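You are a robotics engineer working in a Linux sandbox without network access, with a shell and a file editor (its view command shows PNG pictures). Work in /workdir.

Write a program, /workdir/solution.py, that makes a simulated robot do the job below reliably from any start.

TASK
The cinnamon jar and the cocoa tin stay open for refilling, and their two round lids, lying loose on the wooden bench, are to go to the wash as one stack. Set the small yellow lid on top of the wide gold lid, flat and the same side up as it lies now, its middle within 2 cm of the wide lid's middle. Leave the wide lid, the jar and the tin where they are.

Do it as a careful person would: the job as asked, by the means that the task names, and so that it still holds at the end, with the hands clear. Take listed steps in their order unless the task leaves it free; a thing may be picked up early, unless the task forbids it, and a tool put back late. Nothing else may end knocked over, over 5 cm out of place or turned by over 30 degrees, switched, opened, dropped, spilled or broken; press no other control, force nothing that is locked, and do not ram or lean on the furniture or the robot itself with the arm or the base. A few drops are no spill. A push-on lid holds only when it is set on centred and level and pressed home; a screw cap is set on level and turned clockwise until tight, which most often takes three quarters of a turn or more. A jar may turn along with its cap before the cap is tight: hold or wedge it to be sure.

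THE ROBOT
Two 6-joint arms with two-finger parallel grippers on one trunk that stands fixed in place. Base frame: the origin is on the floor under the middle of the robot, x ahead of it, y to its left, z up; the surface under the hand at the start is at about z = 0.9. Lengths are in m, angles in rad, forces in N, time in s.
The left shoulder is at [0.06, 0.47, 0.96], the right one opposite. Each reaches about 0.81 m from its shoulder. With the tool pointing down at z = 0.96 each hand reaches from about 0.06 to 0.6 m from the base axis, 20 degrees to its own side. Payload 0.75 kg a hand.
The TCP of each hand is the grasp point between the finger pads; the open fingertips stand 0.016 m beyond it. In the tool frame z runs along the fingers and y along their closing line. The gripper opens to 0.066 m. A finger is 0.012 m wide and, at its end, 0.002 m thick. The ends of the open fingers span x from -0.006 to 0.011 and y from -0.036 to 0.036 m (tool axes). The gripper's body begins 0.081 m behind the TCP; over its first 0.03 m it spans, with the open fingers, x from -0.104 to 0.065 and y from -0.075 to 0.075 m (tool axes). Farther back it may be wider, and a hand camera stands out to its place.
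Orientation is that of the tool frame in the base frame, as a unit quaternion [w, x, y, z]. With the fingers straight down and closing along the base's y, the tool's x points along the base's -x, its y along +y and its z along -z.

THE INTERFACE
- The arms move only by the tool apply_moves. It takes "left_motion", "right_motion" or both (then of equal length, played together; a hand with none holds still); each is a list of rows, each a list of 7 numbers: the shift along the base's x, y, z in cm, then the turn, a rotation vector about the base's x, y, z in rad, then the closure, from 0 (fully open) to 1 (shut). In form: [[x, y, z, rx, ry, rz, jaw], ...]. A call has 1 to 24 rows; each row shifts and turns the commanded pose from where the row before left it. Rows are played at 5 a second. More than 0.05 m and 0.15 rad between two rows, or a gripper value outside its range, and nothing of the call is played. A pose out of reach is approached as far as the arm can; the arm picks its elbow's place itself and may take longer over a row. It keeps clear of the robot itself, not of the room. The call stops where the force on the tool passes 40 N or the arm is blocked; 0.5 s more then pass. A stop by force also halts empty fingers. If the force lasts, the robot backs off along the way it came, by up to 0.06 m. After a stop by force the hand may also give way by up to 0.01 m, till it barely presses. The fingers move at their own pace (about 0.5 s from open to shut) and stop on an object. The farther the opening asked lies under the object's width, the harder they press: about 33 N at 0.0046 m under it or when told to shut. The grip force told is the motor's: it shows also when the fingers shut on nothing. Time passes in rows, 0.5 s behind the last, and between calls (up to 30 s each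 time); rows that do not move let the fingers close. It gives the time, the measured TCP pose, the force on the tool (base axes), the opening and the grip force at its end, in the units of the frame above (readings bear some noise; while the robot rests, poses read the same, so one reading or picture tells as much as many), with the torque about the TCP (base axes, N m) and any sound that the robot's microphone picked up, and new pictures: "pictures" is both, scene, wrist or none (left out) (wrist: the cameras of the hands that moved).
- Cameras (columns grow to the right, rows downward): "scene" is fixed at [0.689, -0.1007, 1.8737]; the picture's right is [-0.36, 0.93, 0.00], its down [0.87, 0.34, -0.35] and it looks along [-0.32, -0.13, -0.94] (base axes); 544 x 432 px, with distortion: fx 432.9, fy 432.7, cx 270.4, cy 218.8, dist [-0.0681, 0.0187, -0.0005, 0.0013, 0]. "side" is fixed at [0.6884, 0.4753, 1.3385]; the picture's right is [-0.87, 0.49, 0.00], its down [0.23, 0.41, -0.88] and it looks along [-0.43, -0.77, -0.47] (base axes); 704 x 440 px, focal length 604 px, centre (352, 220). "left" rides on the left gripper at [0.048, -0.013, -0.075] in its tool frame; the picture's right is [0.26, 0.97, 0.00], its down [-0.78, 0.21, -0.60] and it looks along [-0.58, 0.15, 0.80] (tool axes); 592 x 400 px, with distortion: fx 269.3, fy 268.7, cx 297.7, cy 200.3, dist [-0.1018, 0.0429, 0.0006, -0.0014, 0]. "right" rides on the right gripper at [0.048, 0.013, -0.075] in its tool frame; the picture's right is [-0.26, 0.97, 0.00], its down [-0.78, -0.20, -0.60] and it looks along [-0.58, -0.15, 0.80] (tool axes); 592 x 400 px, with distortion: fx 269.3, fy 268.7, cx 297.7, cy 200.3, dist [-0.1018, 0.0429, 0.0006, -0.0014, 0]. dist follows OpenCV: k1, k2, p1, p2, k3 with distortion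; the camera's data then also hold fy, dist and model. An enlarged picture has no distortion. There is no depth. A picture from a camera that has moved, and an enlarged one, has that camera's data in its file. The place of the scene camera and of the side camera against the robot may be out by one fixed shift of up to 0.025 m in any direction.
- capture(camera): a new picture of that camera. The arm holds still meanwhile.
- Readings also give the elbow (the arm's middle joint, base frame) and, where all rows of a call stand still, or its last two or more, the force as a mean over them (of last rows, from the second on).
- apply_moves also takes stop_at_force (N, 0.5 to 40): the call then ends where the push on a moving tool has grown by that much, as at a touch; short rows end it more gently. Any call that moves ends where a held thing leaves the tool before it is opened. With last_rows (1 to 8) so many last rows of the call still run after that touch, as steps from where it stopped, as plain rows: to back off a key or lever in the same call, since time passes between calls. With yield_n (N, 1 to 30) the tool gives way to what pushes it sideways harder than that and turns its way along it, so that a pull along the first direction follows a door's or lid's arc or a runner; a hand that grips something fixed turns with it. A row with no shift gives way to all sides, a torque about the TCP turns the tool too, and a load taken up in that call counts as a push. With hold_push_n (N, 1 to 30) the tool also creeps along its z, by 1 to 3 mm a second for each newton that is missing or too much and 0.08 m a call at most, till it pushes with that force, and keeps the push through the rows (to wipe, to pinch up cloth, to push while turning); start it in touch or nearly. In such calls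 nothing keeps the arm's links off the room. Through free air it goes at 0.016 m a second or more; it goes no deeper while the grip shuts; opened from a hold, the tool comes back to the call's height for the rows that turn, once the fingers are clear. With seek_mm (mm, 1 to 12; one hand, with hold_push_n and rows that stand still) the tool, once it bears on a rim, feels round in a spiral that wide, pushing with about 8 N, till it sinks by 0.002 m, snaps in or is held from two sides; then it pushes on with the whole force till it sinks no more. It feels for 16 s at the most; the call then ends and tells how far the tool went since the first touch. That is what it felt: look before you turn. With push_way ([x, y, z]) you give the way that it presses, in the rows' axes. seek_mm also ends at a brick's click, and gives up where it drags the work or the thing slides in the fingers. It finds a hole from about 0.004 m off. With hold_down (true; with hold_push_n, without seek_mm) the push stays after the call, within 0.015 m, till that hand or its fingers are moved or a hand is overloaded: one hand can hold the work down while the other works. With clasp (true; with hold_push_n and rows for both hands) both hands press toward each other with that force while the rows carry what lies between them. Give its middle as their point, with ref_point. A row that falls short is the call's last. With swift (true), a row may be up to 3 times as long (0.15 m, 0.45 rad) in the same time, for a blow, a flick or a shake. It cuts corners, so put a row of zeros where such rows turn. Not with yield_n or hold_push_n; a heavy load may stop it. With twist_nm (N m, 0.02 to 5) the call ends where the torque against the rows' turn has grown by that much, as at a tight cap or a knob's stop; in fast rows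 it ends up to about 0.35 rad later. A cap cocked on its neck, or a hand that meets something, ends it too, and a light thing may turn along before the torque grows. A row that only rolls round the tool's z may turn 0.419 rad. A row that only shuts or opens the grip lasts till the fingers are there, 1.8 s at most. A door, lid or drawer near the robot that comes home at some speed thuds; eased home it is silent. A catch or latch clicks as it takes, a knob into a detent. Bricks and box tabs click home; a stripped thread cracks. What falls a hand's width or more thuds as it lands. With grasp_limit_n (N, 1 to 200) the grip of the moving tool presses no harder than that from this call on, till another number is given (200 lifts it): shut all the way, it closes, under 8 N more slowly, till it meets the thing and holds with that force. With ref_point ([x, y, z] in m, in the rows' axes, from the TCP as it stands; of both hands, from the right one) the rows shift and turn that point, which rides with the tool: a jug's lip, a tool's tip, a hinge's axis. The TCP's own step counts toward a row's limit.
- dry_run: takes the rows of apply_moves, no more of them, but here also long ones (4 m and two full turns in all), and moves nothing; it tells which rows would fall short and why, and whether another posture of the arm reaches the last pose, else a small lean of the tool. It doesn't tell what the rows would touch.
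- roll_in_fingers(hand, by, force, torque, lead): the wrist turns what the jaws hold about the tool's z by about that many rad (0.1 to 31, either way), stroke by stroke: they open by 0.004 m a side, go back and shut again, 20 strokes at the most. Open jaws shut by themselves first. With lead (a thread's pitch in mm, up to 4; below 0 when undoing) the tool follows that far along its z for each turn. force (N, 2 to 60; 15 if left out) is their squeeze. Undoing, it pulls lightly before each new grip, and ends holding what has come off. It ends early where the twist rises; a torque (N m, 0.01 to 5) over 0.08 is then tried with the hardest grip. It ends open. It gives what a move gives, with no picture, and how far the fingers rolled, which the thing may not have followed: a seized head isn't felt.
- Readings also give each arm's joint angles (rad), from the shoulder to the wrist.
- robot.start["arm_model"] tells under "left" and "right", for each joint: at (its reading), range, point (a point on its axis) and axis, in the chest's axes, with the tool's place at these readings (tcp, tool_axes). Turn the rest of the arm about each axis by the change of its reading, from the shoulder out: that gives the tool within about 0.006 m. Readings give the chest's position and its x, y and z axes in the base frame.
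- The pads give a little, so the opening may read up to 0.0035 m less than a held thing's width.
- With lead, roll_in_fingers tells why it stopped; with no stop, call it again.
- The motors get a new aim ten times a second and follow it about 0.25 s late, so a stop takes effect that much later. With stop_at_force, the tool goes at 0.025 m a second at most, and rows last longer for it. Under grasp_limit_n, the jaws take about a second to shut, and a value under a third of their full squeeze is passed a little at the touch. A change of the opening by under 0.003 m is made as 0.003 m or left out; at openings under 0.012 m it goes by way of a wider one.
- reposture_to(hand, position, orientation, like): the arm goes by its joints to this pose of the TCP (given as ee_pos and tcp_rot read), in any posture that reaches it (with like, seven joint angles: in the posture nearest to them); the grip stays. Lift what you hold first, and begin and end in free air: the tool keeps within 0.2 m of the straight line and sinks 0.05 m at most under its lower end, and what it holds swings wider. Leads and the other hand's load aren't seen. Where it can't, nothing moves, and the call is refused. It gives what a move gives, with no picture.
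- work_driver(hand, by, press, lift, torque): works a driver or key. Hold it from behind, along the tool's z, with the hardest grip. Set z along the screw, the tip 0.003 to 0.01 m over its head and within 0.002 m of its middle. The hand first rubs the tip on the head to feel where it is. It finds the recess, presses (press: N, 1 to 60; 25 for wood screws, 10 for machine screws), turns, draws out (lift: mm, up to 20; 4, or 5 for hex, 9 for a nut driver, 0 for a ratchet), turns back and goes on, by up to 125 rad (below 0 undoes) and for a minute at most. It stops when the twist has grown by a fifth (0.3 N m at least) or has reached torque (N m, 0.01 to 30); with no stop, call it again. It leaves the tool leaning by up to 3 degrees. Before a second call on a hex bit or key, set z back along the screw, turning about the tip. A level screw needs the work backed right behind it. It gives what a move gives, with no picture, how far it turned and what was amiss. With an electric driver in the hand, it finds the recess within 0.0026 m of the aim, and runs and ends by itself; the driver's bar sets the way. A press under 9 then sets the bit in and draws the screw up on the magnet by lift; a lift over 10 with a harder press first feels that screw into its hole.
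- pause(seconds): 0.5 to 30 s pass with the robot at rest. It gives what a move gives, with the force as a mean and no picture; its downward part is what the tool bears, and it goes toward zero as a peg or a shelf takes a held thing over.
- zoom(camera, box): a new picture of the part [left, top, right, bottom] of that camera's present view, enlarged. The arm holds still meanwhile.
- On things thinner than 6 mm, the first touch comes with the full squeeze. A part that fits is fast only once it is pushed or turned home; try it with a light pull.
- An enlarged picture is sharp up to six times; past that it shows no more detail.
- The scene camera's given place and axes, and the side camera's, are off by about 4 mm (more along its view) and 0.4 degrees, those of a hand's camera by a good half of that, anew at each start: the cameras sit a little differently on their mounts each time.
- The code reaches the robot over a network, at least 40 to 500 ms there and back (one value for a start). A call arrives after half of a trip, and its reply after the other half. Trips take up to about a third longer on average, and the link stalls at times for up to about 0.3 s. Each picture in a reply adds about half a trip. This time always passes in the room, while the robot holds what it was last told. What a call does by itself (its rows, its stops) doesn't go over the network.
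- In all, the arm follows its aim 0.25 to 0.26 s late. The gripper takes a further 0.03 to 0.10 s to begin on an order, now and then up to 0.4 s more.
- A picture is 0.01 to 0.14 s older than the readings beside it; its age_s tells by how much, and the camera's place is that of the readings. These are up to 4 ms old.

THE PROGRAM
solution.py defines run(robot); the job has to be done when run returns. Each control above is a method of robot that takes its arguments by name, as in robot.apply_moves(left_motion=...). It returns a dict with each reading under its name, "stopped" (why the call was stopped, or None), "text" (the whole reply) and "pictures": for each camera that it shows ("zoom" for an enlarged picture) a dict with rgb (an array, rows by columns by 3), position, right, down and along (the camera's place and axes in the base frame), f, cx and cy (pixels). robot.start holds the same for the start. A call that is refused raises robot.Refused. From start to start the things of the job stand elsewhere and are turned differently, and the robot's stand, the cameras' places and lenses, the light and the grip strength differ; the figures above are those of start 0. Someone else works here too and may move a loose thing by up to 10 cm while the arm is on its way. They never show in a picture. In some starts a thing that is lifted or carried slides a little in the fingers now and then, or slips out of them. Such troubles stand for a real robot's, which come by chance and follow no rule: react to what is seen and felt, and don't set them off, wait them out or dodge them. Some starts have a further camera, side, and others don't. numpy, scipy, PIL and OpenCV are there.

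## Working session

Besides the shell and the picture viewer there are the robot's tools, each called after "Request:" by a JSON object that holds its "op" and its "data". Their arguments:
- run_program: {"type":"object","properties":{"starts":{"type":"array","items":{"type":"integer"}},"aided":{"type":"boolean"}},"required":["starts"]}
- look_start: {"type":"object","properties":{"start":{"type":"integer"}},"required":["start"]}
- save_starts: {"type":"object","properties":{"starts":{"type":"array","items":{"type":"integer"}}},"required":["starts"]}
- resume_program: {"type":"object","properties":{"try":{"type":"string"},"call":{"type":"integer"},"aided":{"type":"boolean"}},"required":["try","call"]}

Start 0 reads:
time_s: 0.0
left_ee_pos: [0.2736, 0.0971, 1.1117]
left_tcp_rot: [-0.003, 0.001, 1.0, 0.005]
left_force: [0.0, 0.7, -0.5]
left_torque: [0.0, -0.02, 0.01]
left_grip_width: 0.066
left_gripper_force: 0.0
left_joint angles: [1.051, 0.29, 0.0, 1.009, 0.0, 1.855, 1.047]
left_elbow: [0.1311, 0.346, 1.2301]
right_ee_pos: [0.3005, -0.7437, 1.06]
right_tcp_rot: [-0.012, 0.001, 1.0, 0.013]
right_force: [-0.8, 0.8, 0.4]
right_torque: [0.01, -0.03, -0.03]
right_grip_width: 0.066
right_gripper_force: 0.2
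right_joint angles: [-0.848, 0.04, 0.0, 1.524, -0.002, 1.613, -0.848]
right_elbow: [0.1071, -0.524, 1.257]
chest position: [-0.0, 0.0, 0.96]
chest axes: [[1.0, -0.0002, 0.0], [0.0002, 1.0, 0.0], [0.0, 0.0, 1.0]]
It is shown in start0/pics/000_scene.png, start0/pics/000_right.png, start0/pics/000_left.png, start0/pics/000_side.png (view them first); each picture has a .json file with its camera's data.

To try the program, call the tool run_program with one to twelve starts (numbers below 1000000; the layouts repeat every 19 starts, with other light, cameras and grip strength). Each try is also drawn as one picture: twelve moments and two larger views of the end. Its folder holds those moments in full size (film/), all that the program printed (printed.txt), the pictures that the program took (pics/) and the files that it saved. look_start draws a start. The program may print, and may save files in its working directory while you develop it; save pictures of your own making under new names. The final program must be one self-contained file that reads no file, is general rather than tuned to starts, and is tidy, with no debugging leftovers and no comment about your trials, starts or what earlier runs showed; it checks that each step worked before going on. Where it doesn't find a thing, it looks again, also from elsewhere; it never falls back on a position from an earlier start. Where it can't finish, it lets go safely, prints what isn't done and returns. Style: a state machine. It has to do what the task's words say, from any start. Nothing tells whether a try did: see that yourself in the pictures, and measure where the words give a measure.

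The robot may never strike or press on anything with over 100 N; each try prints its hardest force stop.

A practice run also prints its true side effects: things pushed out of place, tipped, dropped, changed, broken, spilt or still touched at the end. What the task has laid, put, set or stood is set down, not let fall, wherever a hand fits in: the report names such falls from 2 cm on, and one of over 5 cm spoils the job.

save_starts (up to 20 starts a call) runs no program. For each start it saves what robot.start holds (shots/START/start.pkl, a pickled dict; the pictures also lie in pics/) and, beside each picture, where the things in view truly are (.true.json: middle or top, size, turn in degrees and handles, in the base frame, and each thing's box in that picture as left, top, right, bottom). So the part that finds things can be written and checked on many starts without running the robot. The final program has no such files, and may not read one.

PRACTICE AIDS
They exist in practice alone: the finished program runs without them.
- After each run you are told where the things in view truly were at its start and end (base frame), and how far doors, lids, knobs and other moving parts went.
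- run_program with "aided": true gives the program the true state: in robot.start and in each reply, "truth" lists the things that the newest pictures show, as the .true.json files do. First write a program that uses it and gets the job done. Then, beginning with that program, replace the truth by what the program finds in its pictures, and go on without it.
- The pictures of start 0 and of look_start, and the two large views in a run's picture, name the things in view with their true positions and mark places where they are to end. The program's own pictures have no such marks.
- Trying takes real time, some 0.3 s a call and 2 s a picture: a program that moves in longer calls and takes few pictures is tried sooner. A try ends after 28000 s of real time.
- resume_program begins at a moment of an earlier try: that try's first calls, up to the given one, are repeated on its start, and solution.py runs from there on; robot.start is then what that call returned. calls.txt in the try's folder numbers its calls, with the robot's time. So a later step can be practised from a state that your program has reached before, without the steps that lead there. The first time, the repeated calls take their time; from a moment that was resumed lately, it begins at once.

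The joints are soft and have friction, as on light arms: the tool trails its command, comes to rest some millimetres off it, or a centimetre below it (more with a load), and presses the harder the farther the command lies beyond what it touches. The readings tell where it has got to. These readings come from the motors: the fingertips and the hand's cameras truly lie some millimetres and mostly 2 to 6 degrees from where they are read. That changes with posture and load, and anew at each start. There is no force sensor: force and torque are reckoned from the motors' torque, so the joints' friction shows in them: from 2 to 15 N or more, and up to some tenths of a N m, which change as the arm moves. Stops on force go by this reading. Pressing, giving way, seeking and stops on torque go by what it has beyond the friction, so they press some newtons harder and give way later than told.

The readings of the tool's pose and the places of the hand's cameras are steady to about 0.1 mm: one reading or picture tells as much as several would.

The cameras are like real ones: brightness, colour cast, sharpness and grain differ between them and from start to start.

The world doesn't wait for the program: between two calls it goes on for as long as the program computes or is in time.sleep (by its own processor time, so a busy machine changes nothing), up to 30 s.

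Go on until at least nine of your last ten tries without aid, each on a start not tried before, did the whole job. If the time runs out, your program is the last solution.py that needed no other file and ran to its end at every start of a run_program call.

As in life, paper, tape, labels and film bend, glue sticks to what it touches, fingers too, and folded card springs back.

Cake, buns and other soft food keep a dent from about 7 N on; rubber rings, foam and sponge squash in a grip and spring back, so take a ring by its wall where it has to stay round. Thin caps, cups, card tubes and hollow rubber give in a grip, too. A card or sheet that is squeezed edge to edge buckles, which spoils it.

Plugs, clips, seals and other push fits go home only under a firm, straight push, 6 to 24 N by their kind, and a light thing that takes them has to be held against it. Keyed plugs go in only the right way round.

```bash
cd /workdir; ls -laR . | head -50; for f in start0/pics/*.json; do echo $f; cat $f; echo; done
```

```text
.:
total 16
drwxr-xr-x  4 agent agent 4096 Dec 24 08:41 .
drwxr-xr-x 22 root  root  4096 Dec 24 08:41 ..
drwxr-xr-x  2 agent agent 4096 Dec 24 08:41 pics
drwxr-xr-x  3 agent agent 4096 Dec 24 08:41 start0

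./pics:
total 8
drwxr-xr-x 2 agent agent 4096 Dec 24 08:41 .
drwxr-xr-x 4 agent agent 4096 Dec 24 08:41 ..

./start0:
total 12
drwxr-xr-x 3 agent agent 4096 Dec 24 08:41 .
drwxr-xr-x 4 agent agent 4096 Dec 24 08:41 ..
drwxr-xr-x 2 agent agent 4096 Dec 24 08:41 pics

./start0/pics:
total 1544
drwxr-xr-x 2 agent agent   4096 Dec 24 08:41 .
drwxr-xr-x 3 agent agent   4096 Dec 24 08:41 ..
-rw-r--r-- 1 agent agent    276 Jan  1  1970 000_left.json
-rw-r--r-- 1 agent agent 295312 Jan  1  1970 000_left.png
-rw-r--r-- 1 agent agent    278 Jan  1  1970 000_right.json
-rw-r--r-- 1 agent agent 351403 Jan  1  1970 000_right.png
-rw-r--r-- 1 agent agent    276 Jan  1  1970 000_scene.json
-rw-r--r-- 1 agent agent 401673 Jan  1  1970 000_scene.png
-rw-r--r-- 1 agent agent    198 Jan  1  1970 000_side.json
-rw-r--r-- 1 agent agent 498588 Jan  1  1970 000_side.png
start0/pics/000_left.json
{"position": [0.2267, 0.0845, 1.1859], "right": [-0.253, 0.9674, 0.0102], "down": [0.7788, 0.1975, 0.5953], "along": [0.5739, 0.1586, -0.8034], "f": 269.3, "cx": 297.7, "cy": 200.3, "fy": 268.7, "dist": [-0.1018, 0.0429, 0.0006, -0.0014, 0], "model": "radial", "age_s": 0.038}
start0/pics/000_right.json
{"position": [0.255, -0.7334, 1.1358], "right": [0.2584, 0.9659, 0.0189], "down": [0.7886, -0.2222, 0.5733], "along": [0.5579, -0.1333, -0.8191], "f": 269.3, "cx": 297.7, "cy": 200.3, "fy": 268.7, "dist": [-0.1018, 0.0429, 0.0006, -0.0014, 0], "model": "radial", "age_s": 0.035}
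start0/pics/000_scene.json
{"position": [0.689, -0.1007, 1.8737], "right": [-0.3645, 0.9312, 0.0], "down": [0.874, 0.3421, -0.3451], "along": [-0.3214, -0.1258, -0.9385], "f": 432.9, "cx": 270.4, "cy": 218.8, "fy": 432.7, "dist": [-0.0681, 0.0187, -0.0005, 0.0013, 0], "model": "radial", "age_s": 0.035}
start0/pics/000_side.json
{"position": [0.6884, 0.4753, 1.3385], "right": [-0.8708, 0.4917, 0.0], "down": [0.2303, 0.4078, -0.8835], "along": [-0.4344, -0.7694, -0.4683], "f": 604.4, "cx": 352.0, "cy": 220.0, "age_s": 0.043}
```

View /workdir/start0/pics/000_scene.png

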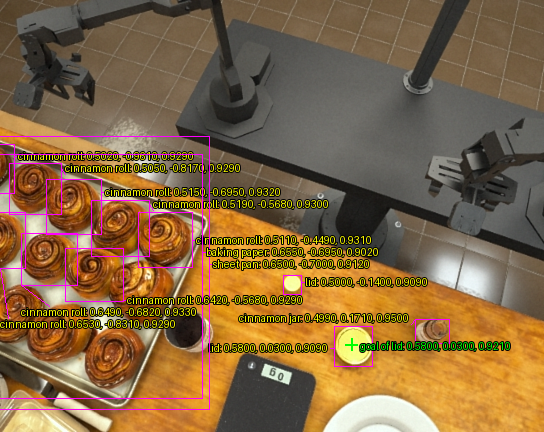

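View /workdir/start0/pics/000_right.png

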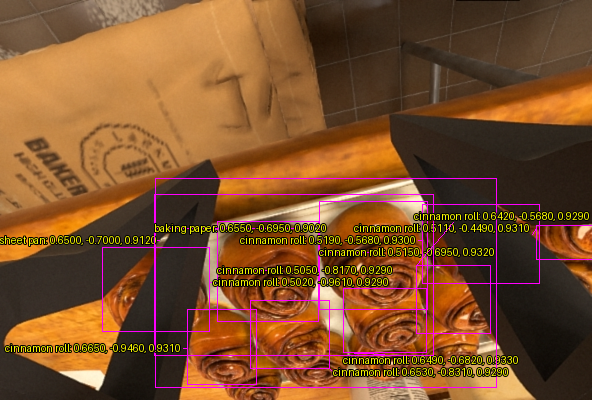

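View /workdir/start0/pics/000_left.png

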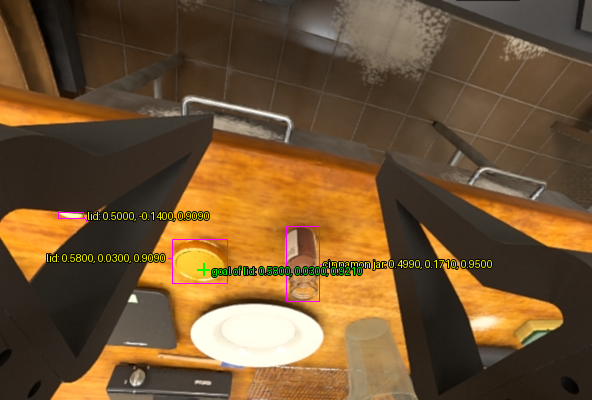

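View /workdir/start0/pics/000_side.png

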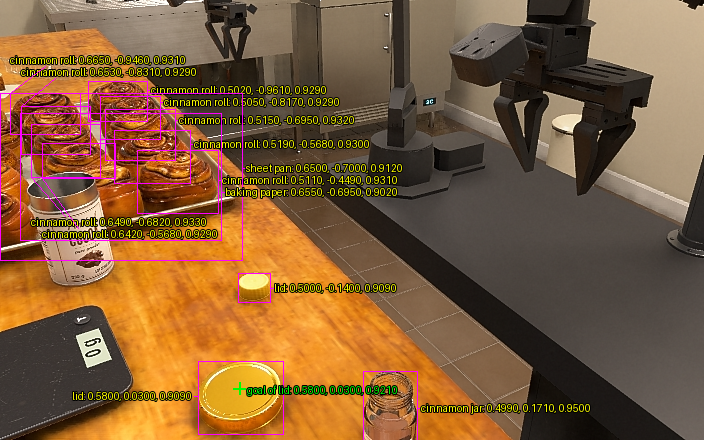

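Request:
{"op": "save_starts", "data": {"starts": [0,1,2,3,4,5,6,7,8,9,10,11,12,13,14,15,16,17,18,19]}}

```text
shots/0: start.pkl, pics/000_scene.true.json, pics/000_right.true.json, pics/000_left.true.json, pics/000_side.true.json
shots/1: start.pkl, pics/000_scene.true.json, pics/000_right.true.json, pics/000_left.true.json, pics/000_side.true.json
shots/2: start.pkl, pics/000_scene.true.json, pics/000_right.true.json, pics/000_left.true.json, pics/000_side.true.json
shots/3: start.pkl, pics/000_scene.true.json, pics/000_right.true.json, pics/000_left.true.json, pics/000_side.true.json
shots/4: start.pkl, pics/000_scene.true.json, pics/000_right.true.json, pics/000_left.true.json, pics/000_side.true.json
shots/5: start.pkl, pics/000_scene.true.json, pics/000_right.true.json, pics/000_left.true.json, pics/000_side.true.json
shots/6: start.pkl, pics/000_scene.true.json, pics/000_right.true.json, pics/000_left.true.json, pics/000_side.true.json
shots/7: start.pkl, pics/000_scene.true.json, pics/000_right.true.json, pics/000_left.true.json, pics/000_side.true.json
shots/8: start.pkl, pics/000_scene.true.json, pics/000_right.true.json, pics/000_left.true.json, pics/000_side.true.json
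shots/9: start.pkl, pics/000_scene.true.json, pics/000_right.true.json, pics/000_left.true.json, pics/000_side.true.json
shots/10: start.pkl, pics/000_scene.true.json, pics/000_right.true.json, pics/000_left.true.json, pics/000_side.true.json
shots/11: start.pkl, pics/000_scene.true.json, pics/000_right.true.json, pics/000_left.true.json, pics/000_side.true.json
shots/12: start.pkl, pics/000_scene.true.json, pics/000_right.true.json, pics/000_left.true.json, pics/000_side.true.json
shots/13: start.pkl, pics/000_scene.true.json, pics/000_right.true.json, pics/000_left.true.json, pics/000_side.true.json
shots/14: start.pkl, pics/000_scene.true.json, pics/000_right.true.json, pics/000_left.true.json, pics/000_side.true.json
shots/15: start.pkl, pics/000_scene.true.json, pics/000_right.true.json, pics/000_left.true.json, pics/000_side.true.json
shots/16: start.pkl, pics/000_scene.true.json, pics/000_right.true.json, pics/000_left.true.json, pics/000_side.true.json
shots/17: start.pkl, pics/000_scene.true.json, pics/000_right.true.json, pics/000_left.true.json, pics/000_side.true.json
shots/18: start.pkl, pics/000_scene.true.json, pics/000_right.true.json, pics/000_left.true.json, pics/000_side.true.json
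shots/19: start.pkl, pics/000_scene.true.json, pics/000_right.true.json, pics/000_left.true.json, pics/000_side.true.json
```

```bash
cd /workdir; ls -R shots | head -40; cat shots/0/pics/*scene.true.json; nproc; free -g; python3 -c "import cv2,scipy,numpy;print(cv2.__version__,scipy.__version__,numpy.__version__)"; python3 --version
```

```text
shots:
0
1
10
11
12
13
14
15
16
17
18
19
2
3
4
5
6
7
8
9

shots/0:
pics
start.pkl

shots/0/pics:
000_left.json
000_left.png
000_left.true.json
000_right.json
000_right.png
000_right.true.json
000_scene.json
000_scene.png
000_scene.true.json
000_side.json
000_side.png
000_side.true.json

{"time_s": 0.0, "things": [{"name": "lid", "centre": [0.5, -0.14, 0.909], "size": [0.039, 0.039, 0.018], "yaw": -90.0, "tilt": 0, "foot_top_z": [0.9, 0.918], "box": [283, 275, 301, 294]}, {"name": "lid", "centre": [0.58, 0.03, 0.909], "size": [0.086, 0.086, 0.018], "yaw": -90.0, "tilt": 0, "foot_top_z": [0.9, 0.918], "box": [334, 326, 372, 366]}, {"name": "cinnamon roll", "centre": [0.505, -0.817, 0.929], "corners": [[0.569, -0.803, 0.92], [0.491, -0.756, 0.919], [0.445, -0.828, 0.919], [0.517, -0.874, 0.919]], "top_z": 0.971, "box": [9, 163, 61, 214]}, {"name": "cinnamon roll", "centre": [0.515, -0.695, 0.932], "corners": [[0.574, -0.72, 0.908], [0.54, -0.641, 0.909], [0.452, -0.682, 0.92], [0.492, -0.749, 0.934]], "top_z": 0.979, "box": [46, 179, 101, 234]}, {"name": "cinnamon jar", "centre": [0.499, 0.171, 0.95], "size": [0.043, 0.043, 0.1], "yaw": 70.0, "tilt": 0, "foot_top_z": [0.9, 1.0], "box": [415, 319, 449, 343]}, {"name": "cinnamon roll", "centre": [0.519, -0.568, 0.93], "corners": [[0.586, -0.595, 0.903], [0.552, -0.509, 0.904], [0.468, -0.521, 0.923], [0.473, -0.61, 0.921]], "top_z": 0.977, "box": [91, 200, 149, 256]}, {"name": "cinnamon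 roll", "centre": [0.502, -0.961, 0.929], "corners": [[0.563, -0.938, 0.925], [0.479, -0.907, 0.911], [0.45, -1.004, 0.925], [0.539, -1.012, 0.903]], "top_z": 0.969, "box": [-8, 144, 14, 193]}, {"name": "cinnamon roll", "centre": [0.649, -0.682, 0.933], "corners": [[0.693, -0.647, 0.915], [0.604, -0.643, 0.915], [0.606, -0.724, 0.915], [0.69, -0.727, 0.915]], "top_z": 0.977, "box": [21, 233, 77, 285]}, {"name": "cinnamon roll", "centre": [0.511, -0.449, 0.931], "corners": [[0.567, -0.425, 0.908], [0.499, -0.392, 0.919], [0.448, -0.463, 0.92], [0.535, -0.503, 0.909]], "top_z": 0.975, "box": [138, 212, 192, 267]}, {"name": "sheet pan", "centre": [0.65, -0.7, 0.912], "size": [0.66, 0.457, 0.024], "yaw": -90.0, "tilt": 0, "foot_top_z": [0.9, 0.924], "box": [-7, 136, 209, 409]}, {"name": "cinnamon roll", "centre": [0.653, -0.831, 0.929], "corners": [[0.698, -0.874, 0.92], [0.702, -0.784, 0.924], [0.61, -0.791, 0.928], [0.594, -0.855, 0.909]], "top_z": 0.973, "box": [-8, 212, 25, 268]}, {"name": "baking paper", "centre": [0.655, -0.695, 0.902], "corners": [[0.857, -1.0, 0.902], [0.857, -0.389, 0.902], [0.452, -0.389, 0.902], [0.45, -1.0, 0.902]], "top_z": 0.903, "own_corners": [[0.452, -0.389, 0.902], [0.45, -1.0, 0.902], [0.857, -1.0, 0.902], [0.857, -0.389, 0.902]], "lies_open": 1.0, "box": [-7, 154, 202, 398]}, {"name": "cinnamon roll", "centre": [0.642, -0.568, 0.929], "corners": [[0.686, -0.526, 0.921], [0.595, -0.526, 0.921], [0.599, -0.608, 0.921], [0.685, -0.606, 0.925]], "top_z": 0.975, "box": [65, 248, 123, 301]}, {"name": "cinnamon roll", "centre": [0.665, -0.946, 0.931], "corners": [[0.728, -0.936, 0.919], [0.631, -0.891, 0.933], [0.594, -0.947, 0.904], [0.69, -1.003, 0.908]], "top_z": 0.976}]}2
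               total        used        free      shared  buff/cache   available
Mem:               3           0           3           0           0           3
Swap:              0           0           0
4.12.0 1.16.1 2.3.5
Python 3.13.15
```

```bash
cd /workdir; cat > ov.py <<'E'
import pickle,json,numpy as np,cv2,sys
ims=[]
for s in range(20):
    d=pickle.load(open(f'shots/{s}/start.pkl','rb'))
    if s==0:
        print(d.keys()); print(d['text']); print(d['arm_model']); print({k:v for k,v in d['pictures']['scene'].items() if k!='rgb'})
        print({k:v for k,v in d.items() if k not in('pictures','text','arm_model')})
    th={}
    for c in d['pictures']:
        for t in json.load(open(f'shots/{s}/pics/000_{c}.true.json'))['things']:
            if t['name'] not in('cinnamon roll','baking paper'):
                th[(t['name'],tuple(t['centre']))]=t
    print(s,list(d['pictures']),d['left_ee_pos'],d['right_ee_pos'],d['pictures']['scene']['position'],d['pictures']['scene']['rgb'].shape,d['pictures']['left']['rgb'].shape)
    for t in th.values(): print('    ',t['name'],t['centre'],t.get('size'),t.get('yaw'))
    im=cv2.resize(d['pictures']['scene']['rgb'],(544,432))[:,:,::-1].copy()
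    cv2.putText(im,str(s),(5,25),0,1,(0,255,0),2)
    ims.append(im)
for k in range(0,20,6):
    l=ims[k:k+6]; l+= [np.zeros_like(ims[0])]*(6-len(l))
    cv2.imwrite(f'ov{k}.png',np.vstack([np.hstack(l[:3]),np.hstack(l[3:])]))
E
python3 ov.py
```

```text
dict_keys(['stopped', 'text', 'time_s', 'left_ee_pos', 'left_tcp_rot', 'left_force', 'left_torque', 'left_grip_width', 'left_gripper_force', 'left_joint angles', 'left_elbow', 'right_ee_pos', 'right_tcp_rot', 'right_force', 'right_torque', 'right_grip_width', 'right_gripper_force', 'right_joint angles', 'right_elbow', 'chest position', 'chest axes', 'pictures', 'arm_model'])
time_s: 0.0
left_ee_pos: [0.2736, 0.0971, 1.1117]
left_tcp_rot: [-0.003, 0.001, 1.0, 0.005]
left_force: [0.0, 0.7, -0.5]
left_torque: [0.0, -0.02, 0.01]
left_grip_width: 0.066
left_gripper_force: 0.0
left_joint angles: [1.051, 0.29, 0.0, 1.009, 0.0, 1.855, 1.047]
left_elbow: [0.1311, 0.346, 1.2301]
right_ee_pos: [0.3005, -0.7437, 1.06]
right_tcp_rot: [-0.012, 0.001, 1.0, 0.013]
right_force: [-0.8, 0.8, 0.4]
right_torque: [0.01, -0.03, -0.03]
right_grip_width: 0.066
right_gripper_force: 0.2
right_joint angles: [-0.848, 0.04, 0.0, 1.524, -0.002, 1.613, -0.848]
right_elbow: [0.1071, -0.524, 1.257]
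chest position: [-0.0, 0.0, 0.96]
chest axes: [[1.0, -0.0002, 0.0], [0.0002, 1.0, 0.0], [0.0, 0.0, 1.0]]
{'left': {'at': [1.05086, 0.29007, 0.0, 1.00793, 0.00017, 1.85476, 1.0479], 'range': [[-3.05433, 3.05433], [-1.81514, 1.22173], [0.0, 0.0], [0.03491, 3.10669], [-3.05433, 3.05433], [-1.8326, 2.19911], [-3.05433, 3.05433]], 'point': [[0.06, 0.47, -0.048], [0.06, 0.47, 0.0], [0.06, 0.47, 0.0], [0.131, 0.346, 0.2704], [0.2267, 0.1789, 0.3243], [0.2745, 0.0953, 0.3513], [0.2739, 0.0963, 0.2465]], 'axis': [[0.0, 0.0, -1.0], [0.8678, 0.4968, 0.0], [0.0, 0.0, 0.0], [0.8678, 0.4968, 0.0], [-0.4785, 0.8358, -0.2694], [0.8679, 0.4968, -0.0002], [0.0057, -0.0096, 0.9999]], 'slides': [False, False, False, False, False, False, False], 'tcp': [0.2735, 0.0972, 0.1515], 'tool_axes': [[-1.0, 0.0021, 0.0049], [0.0021, 1.0, 0.0096], [-0.0049, 0.0096, -0.9999]]}, 'right': {'at': [-0.84858, 0.03944, 0.0, 1.52455, -0.0014, 1.61286, -0.84771], 'range': [[-3.05433, 3.05433], [-1.81514, 1.22173], [0.0, 0.0], [0.03491, 3.10669], [-3.05433, 3.05433], [-1.8326, 2.19911], [-3.05433, 3.05433]], 'point': [[0.06, -0.47, -0.0481], [0.06, -0.47, 0.0], [0.06, -0.47, 0.0], [0.1072, -0.5235, 0.2974], [0.2394, -0.6736, 0.2988], [0.3055, -0.7486, 0.2995], [0.3029, -0.746, 0.1948]], 'axis': [[0.0, 0.0, 1.0], [0.7503, 0.6611, 0.0], [0.0, 0.0, 0.0], [0.7503, 0.6611, 0.0], [0.661, -0.7503, 0.0068], [0.7503, 0.6611, -0.0014], [-0.0244, 0.0256, -0.9994]], 'slides': [False, False, False, False, False, False, False], 'tcp': [0.3007, -0.7435, 0.0998], 'tool_axes': [[-0.9997, 0.0014, 0.0236], [0.002, 0.9997, 0.0256], [-0.0236, 0.0256, -0.9994]]}}
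{'position': array([ 0.689 , -0.1007,  1.8737]), 'right': array([-0.3645,  0.9312,  0.    ]), 'down': array([ 0.874 ,  0.3421, -0.3451]), 'along': array([-0.3214, -0.1258, -0.9385]), 'f': 432.9, 'cx': 270.4, 'cy': 218.8, 'fy': 432.7, 'dist': array([-0.0681,  0.0187, -0.0005,  0.0013,  0.    ]), 'model': 'radial', 'age_s': 0.035}
{'stopped': None, 'time_s': 0.0, 'left_ee_pos': [0.2736, 0.0971, 1.1117], 'left_tcp_rot': [-0.003, 0.001, 1.0, 0.005], 'left_force': [0.0, 0.7, -0.5], 'left_torque': [0.0, -0.02, 0.01], 'left_grip_width': 0.066, 'left_gripper_force': 0.0, 'left_joint angles': [1.051, 0.29, 0.0, 1.009, 0.0, 1.855, 1.047], 'left_elbow': [0.1311, 0.346, 1.2301], 'right_ee_pos': [0.3005, -0.7437, 1.06], 'right_tcp_rot': [-0.012, 0.001, 1.0, 0.013], 'right_force': [-0.8, 0.8, 0.4], 'right_torque': [0.01, -0.03, -0.03], 'right_grip_width': 0.066, 'right_gripper_force': 0.2, 'right_joint angles': [-0.848, 0.04, 0.0, 1.524, -0.002, 1.613, -0.848], 'right_elbow': [0.1071, -0.524, 1.257], 'chest position': [-0.0, 0.0, 0.96], 'chest axes': [[1.0, -0.0002, 0.0], [0.0002, 1.0, 0.0], [0.0, 0.0, 1.0]]}
0 ['scene', 'right', 'left', 'side'] [0.2736, 0.0971, 1.1117] [0.3005, -0.7437, 1.06] [ 0.689  -0.1007  1.8737] (432, 544, 3) (400, 592, 3)
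     lid [0.5, -0.14, 0.909] [0.039, 0.039, 0.018] -90.0
     lid [0.58, 0.03, 0.909] [0.086, 0.086, 0.018] -90.0
     cinnamon jar [0.499, 0.171, 0.95] [0.043, 0.043, 0.1] 70.0
     sheet pan [0.65, -0.7, 0.912] [0.66, 0.457, 0.024] -90.0
1 ['scene', 'right', 'left', 'side'] [0.2725, 0.0991, 1.0924] [0.3577, -0.217, 1.0698] [ 0.3523 -0.11    1.7209] (432, 544, 3) (400, 592, 3)
     lid [0.45, -0.14, 0.909] [0.039, 0.039, 0.018] -90.0
     lid [0.53, 0.03, 0.909] [0.086, 0.086, 0.018] -90.0
     cinnamon jar [0.455, 0.125, 0.95] [0.043, 0.043, 0.1] 60.0
     cocoa tin [0.635, -0.277, 0.963] [0.078, 0.078, 0.126] -100.0
     kitchen scale tare button [0.647, -0.16, 0.919] None None
     utensil drawer [0.521, 0.05, 0.765] None None
     kitchen scale [0.73, -0.1, 0.909] [0.17, 0.22, 0.018] -87.0
2 ['scene', 'right', 'left', 'side'] [0.2636, 0.1207, 1.0693] [0.3248, -0.7206, 1.0589] [ 0.0646 -0.3292  1.8801] (432, 544, 3) (400, 592, 3)
     lid [0.45, -0.09, 0.909] [0.039, 0.039, 0.018] -90.0
     lid [0.53, 0.08, 0.909] [0.086, 0.086, 0.018] -90.0
     cinnamon jar [0.476, 0.224, 0.95] [0.043, 0.043, 0.1] 85.0
     sheet pan [0.6, -0.65, 0.912] [0.66, 0.457, 0.024] -90.0
     utensil drawer [0.521, 0.1, 0.765] None None
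3 ['scene', 'right', 'left', 'side'] [0.2846, 0.0548, 1.0681] [0.3005, -0.1867, 1.1178] [ 0.4733 -0.2678  1.6728] (432, 544, 3) (400, 592, 3)
     lid [0.4, -0.14, 0.909] [0.039, 0.039, 0.018] -90.0
     lid [0.48, 0.03, 0.909] [0.086, 0.086, 0.018] -90.0
     cinnamon jar [0.359, 0.191, 0.95] [0.043, 0.043, 0.1] -21.0
     cocoa tin [0.566, -0.27, 0.963] [0.078, 0.078, 0.126] -48.0
     utensil drawer [0.471, 0.05, 0.765] None None
     kitchen scale tare button [0.597, -0.159, 0.919] None None
     kitchen scale [0.68, -0.1, 0.909] [0.17, 0.22, 0.018] -87.0
     dinner plate [0.685, 0.155, 0.912] [0.27, 0.266, 0.025] -90.0
4 ['scene', 'right', 'left', 'side'] [0.283, 0.0643, 1.068] [0.3078, -0.1755, 1.1291] [ 0.5024 -0.2915  1.6656] (432, 544, 3) (400, 592, 3)
     lid [0.45, -0.14, 0.909] [0.039, 0.039, 0.018] -90.0
     lid [0.53, 0.03, 0.909] [0.086, 0.086, 0.018] -90.0
     cinnamon jar [0.404, 0.186, 0.95] [0.043, 0.043, 0.1] 156.0
     cocoa tin [0.595, -0.296, 0.963] [0.078, 0.078, 0.126] -150.0
     utensil drawer [0.521, 0.05, 0.765] None None
     kitchen scale tare button [0.647, -0.159, 0.919] None None
5 ['scene', 'right', 'left', 'side'] [0.2793, 0.0778, 1.0687] [0.2981, -0.7462, 1.0567] [ 0.586  -0.4316  1.9037] (432, 544, 3) (400, 592, 3)
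     lid [0.45, -0.14, 0.909] [0.039, 0.039, 0.018] -90.0
     lid [0.53, 0.03, 0.909] [0.086, 0.086, 0.018] -90.0
     cinnamon jar [0.421, 0.242, 0.95] [0.043, 0.043, 0.1] 0.0
     sheet pan [0.6, -0.7, 0.912] [0.66, 0.457, 0.024] -90.0
     utensil drawer [0.521, 0.05, 0.765] None None
6 ['scene', 'right', 'left', 'side'] [0.2688, 0.1094, 1.1068] [0.3242, -0.7209, 1.0559] [ 0.6983 -0.1943  1.8792] (432, 544, 3) (400, 592, 3)
     lid [0.45, -0.09, 0.909] [0.039, 0.039, 0.018] -90.0
     lid [0.53, 0.08, 0.909] [0.086, 0.086, 0.018] -90.0
     cinnamon jar [0.495, 0.267, 0.95] [0.043, 0.043, 0.1] -175.0
     sheet pan [0.6, -0.65, 0.912] [0.66, 0.457, 0.024] -90.0
     utensil drawer [0.521, 0.1, 0.765] None None
7 ['scene', 'right', 'left', 'side'] [0.2674, 0.1123, 1.0691] [0.3245, -0.7204, 1.0555] [ 0.5969 -0.3713  1.9235] (432, 544, 3) (400, 592, 3)
     lid [0.5, -0.09, 0.909] [0.039, 0.039, 0.018] -90.0
     lid [0.58, 0.08, 0.909] [0.086, 0.086, 0.018] -90.0
     sheet pan [0.65, -0.65, 0.912] [0.66, 0.457, 0.024] -90.0
     cinnamon jar [0.579, 0.322, 0.95] [0.043, 0.043, 0.1] -177.0
     utensil drawer [0.571, 0.1, 0.765] None None
8 ['scene', 'right', 'left', 'side'] [0.282, 0.0676, 1.0682] [0.2975, -0.7462, 1.0573] [ 0.6232 -0.5154  1.8776] (432, 544, 3) (400, 592, 3)
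     lid [0.45, -0.14, 0.909] [0.039, 0.039, 0.018] -90.0
     lid [0.53, 0.03, 0.909] [0.086, 0.086, 0.018] -90.0
     sheet pan [0.6, -0.7, 0.912] [0.66, 0.457, 0.024] -90.0
     cinnamon jar [0.499, 0.296, 0.95] [0.043, 0.043, 0.1] -89.0
     utensil drawer [0.521, 0.05, 0.765] None None
9 ['scene', 'right', 'left', 'side'] [0.2851, 0.0544, 1.1011] [0.3151, -0.1619, 1.0692] [ 0.6068 -0.1422  1.6766] (432, 544, 3) (400, 592, 3)
     lid [0.45, -0.14, 0.909] [0.039, 0.039, 0.018] -90.0
     lid [0.53, 0.03, 0.909] [0.086, 0.086, 0.018] -90.0
     cinnamon jar [0.375, 0.245, 0.95] [0.043, 0.043, 0.1] -91.0
     kitchen scale tare button [0.647, -0.159, 0.919] None None
     cocoa tin [0.686, -0.281, 0.963] [0.078, 0.078, 0.126] 96.0
     utensil drawer [0.521, 0.05, 0.765] None None
     kitchen scale [0.73, -0.1, 0.909] [0.17, 0.22, 0.018] -87.0
10 ['scene', 'right', 'left', 'side'] [0.2778, 0.0853, 1.1015] [0.3122, -0.1678, 1.0692] [0.5962 0.0773 1.6862] (432, 544, 3) (400, 592, 3)
     lid [0.45, -0.09, 0.909] [0.039, 0.039, 0.018] -90.0
     lid [0.53, 0.08, 0.909] [0.086, 0.086, 0.018] -90.0
     cinnamon jar [0.531, 0.276, 0.95] [0.043, 0.043, 0.1] -1.0
     kitchen scale tare button [0.647, -0.11, 0.919] None None
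     utensil drawer [0.521, 0.1, 0.765] None None
     cocoa tin [0.716, -0.247, 0.963] [0.078, 0.078, 0.126] 58.0
11 ['scene', 'right', 'left', 'side'] [0.277, 0.0872, 1.0686] [0.3078, -0.1762, 1.0704] [ 0.2641 -0.0896  1.7091] (432, 544, 3) (400, 592, 3)
     lid [0.45, -0.14, 0.909] [0.039, 0.039, 0.018] -90.0
     lid [0.53, 0.03, 0.909] [0.086, 0.086, 0.018] -90.0
     cinnamon jar [0.399, 0.304, 0.95] [0.043, 0.043, 0.1] 47.0
     kitchen scale tare button [0.647, -0.159, 0.919] None None
     utensil drawer [0.521, 0.05, 0.765] None None
     cocoa tin [0.683, -0.264, 0.963] [0.078, 0.078, 0.126] -139.0
12 ['scene', 'right', 'left', 'side'] [0.2788, 0.0795, 1.0689] [0.3582, -0.2164, 1.0694] [0.229  0.0069 1.7196] (432, 544, 3) (400, 592, 3)
     lid [0.35, -0.14, 0.909] [0.039, 0.039, 0.018] -90.0
     lid [0.43, 0.03, 0.909] [0.086, 0.086, 0.018] -90.0
     cocoa tin [0.499, -0.292, 0.963] [0.078, 0.078, 0.126] -114.0
     cinnamon jar [0.311, 0.241, 0.95] [0.043, 0.043, 0.1] 76.0
     kitchen scale tare button [0.547, -0.159, 0.919] None None
     utensil drawer [0.421, 0.05, 0.765] None None
     kitchen scale [0.63, -0.1, 0.909] [0.17, 0.22, 0.018] -87.0
     dinner plate [0.635, 0.155, 0.912] [0.27, 0.266, 0.025] -90.0
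13 ['scene', 'right', 'left', 'side'] [0.2733, 0.098, 1.0694] [0.2742, -0.0944, 1.0689] [ 0.4851 -0.1791  1.6881] (432, 544, 3) (400, 592, 3)
     lid [0.45, -0.09, 0.909] [0.039, 0.039, 0.018] -90.0
     lid [0.53, 0.08, 0.909] [0.086, 0.086, 0.018] -90.0
     utensil drawer [0.521, 0.1, 0.765] None None
     cinnamon jar [0.555, 0.339, 0.95] [0.043, 0.043, 0.1] 108.0
     kitchen scale tare button [0.647, -0.109, 0.919] None None
     cocoa tin [0.664, -0.242, 0.963] [0.078, 0.078, 0.126] 180.0
14 ['scene', 'right', 'left', 'side'] [0.2777, 0.0834, 1.0687] [0.2992, -0.1894, 1.1204] [ 0.5513 -0.2603  1.6713] (432, 544, 3) (400, 592, 3)
     lid [0.45, -0.14, 0.909] [0.039, 0.039, 0.018] -90.0
     lid [0.53, 0.03, 0.909] [0.086, 0.086, 0.018] -90.0
     cinnamon jar [0.468, 0.119, 0.95] [0.043, 0.043, 0.1] 141.0
     utensil drawer [0.521, 0.05, 0.765] None None
     kitchen scale tare button [0.647, -0.159, 0.919] None None
15 ['scene', 'right', 'left', 'side'] [0.2682, 0.1123, 1.1208] [0.2993, -0.1901, 1.1203] [ 0.5843 -0.017   1.7053] (432, 544, 3) (400, 592, 3)
     lid [0.5, -0.14, 0.909] [0.039, 0.039, 0.018] -90.0
     lid [0.58, 0.03, 0.909] [0.086, 0.086, 0.018] -90.0
     cinnamon jar [0.468, 0.091, 0.95] [0.043, 0.043, 0.1] 24.0
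16 ['scene', 'right', 'left', 'side'] [0.2823, 0.0667, 1.0684] [0.3142, -0.1639, 1.1042] [0.5283 0.178  1.6761] (432, 544, 3) (400, 592, 3)
     lid [0.5, -0.14, 0.909] [0.039, 0.039, 0.018] -90.0
     lid [0.58, 0.03, 0.909] [0.086, 0.086, 0.018] -90.0
     cinnamon jar [0.433, 0.252, 0.95] [0.043, 0.043, 0.1] -106.0
     utensil drawer [0.571, 0.05, 0.765] None None
     kitchen scale tare button [0.697, -0.16, 0.919] None None
17 ['scene', 'right', 'left', 'side'] [0.3201, 0.152, 1.0691] [0.3246, -0.7202, 1.0584] [ 0.8348 -0.3551  2.217 ] (432, 544, 3) (400, 592, 3)
     lid [0.5, -0.09, 0.909] [0.039, 0.039, 0.018] -90.0
     lid [0.58, 0.08, 0.909] [0.086, 0.086, 0.018] -90.0
     cinnamon jar [0.547, 0.289, 0.95] [0.043, 0.043, 0.1] -179.0
     sheet pan [0.65, -0.65, 0.912] [0.66, 0.457, 0.024] -90.0
     utensil drawer [0.571, 0.1, 0.765] None None
18 ['scene', 'right', 'left', 'side'] [0.2764, 0.0891, 1.0682] [0.3509, -0.2283, 1.0701] [ 0.4559 -0.0166  1.7215] (432, 544, 3) (400, 592, 3)
     lid [0.45, -0.14, 0.909] [0.039, 0.039, 0.018] -90.0
     lid [0.53, 0.03, 0.909] [0.086, 0.086, 0.018] -90.0
     cinnamon jar [0.439, 0.305, 0.95] [0.043, 0.043, 0.1] 163.0
     kitchen scale tare button [0.647, -0.16, 0.919] None None
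     utensil drawer [0.521, 0.05, 0.765] None None
     kitchen scale [0.73, -0.1, 0.909] [0.17, 0.22, 0.018] -87.0
     cocoa tin [0.768, -0.296, 0.963] [0.078, 0.078, 0.126] -110.0
19 ['scene', 'right', 'left', 'side'] [0.281, 0.0734, 1.0686] [0.353, -0.2249, 1.07] [ 0.4076 -0.1549  1.7222] (432, 544, 3) (400, 592, 3)
     lid [0.5, -0.14, 0.909] [0.039, 0.039, 0.018] -90.0
     lid [0.58, 0.03, 0.909] [0.086, 0.086, 0.018] -90.0
     cinnamon jar [0.499, 0.171, 0.95] [0.043, 0.043, 0.1] 70.0
     cocoa tin [0.68, -0.301, 0.963] [0.078, 0.078, 0.126] -164.0
     kitchen scale tare button [0.697, -0.159, 0.919] None None
     utensil drawer [0.571, 0.05, 0.765] None None
```

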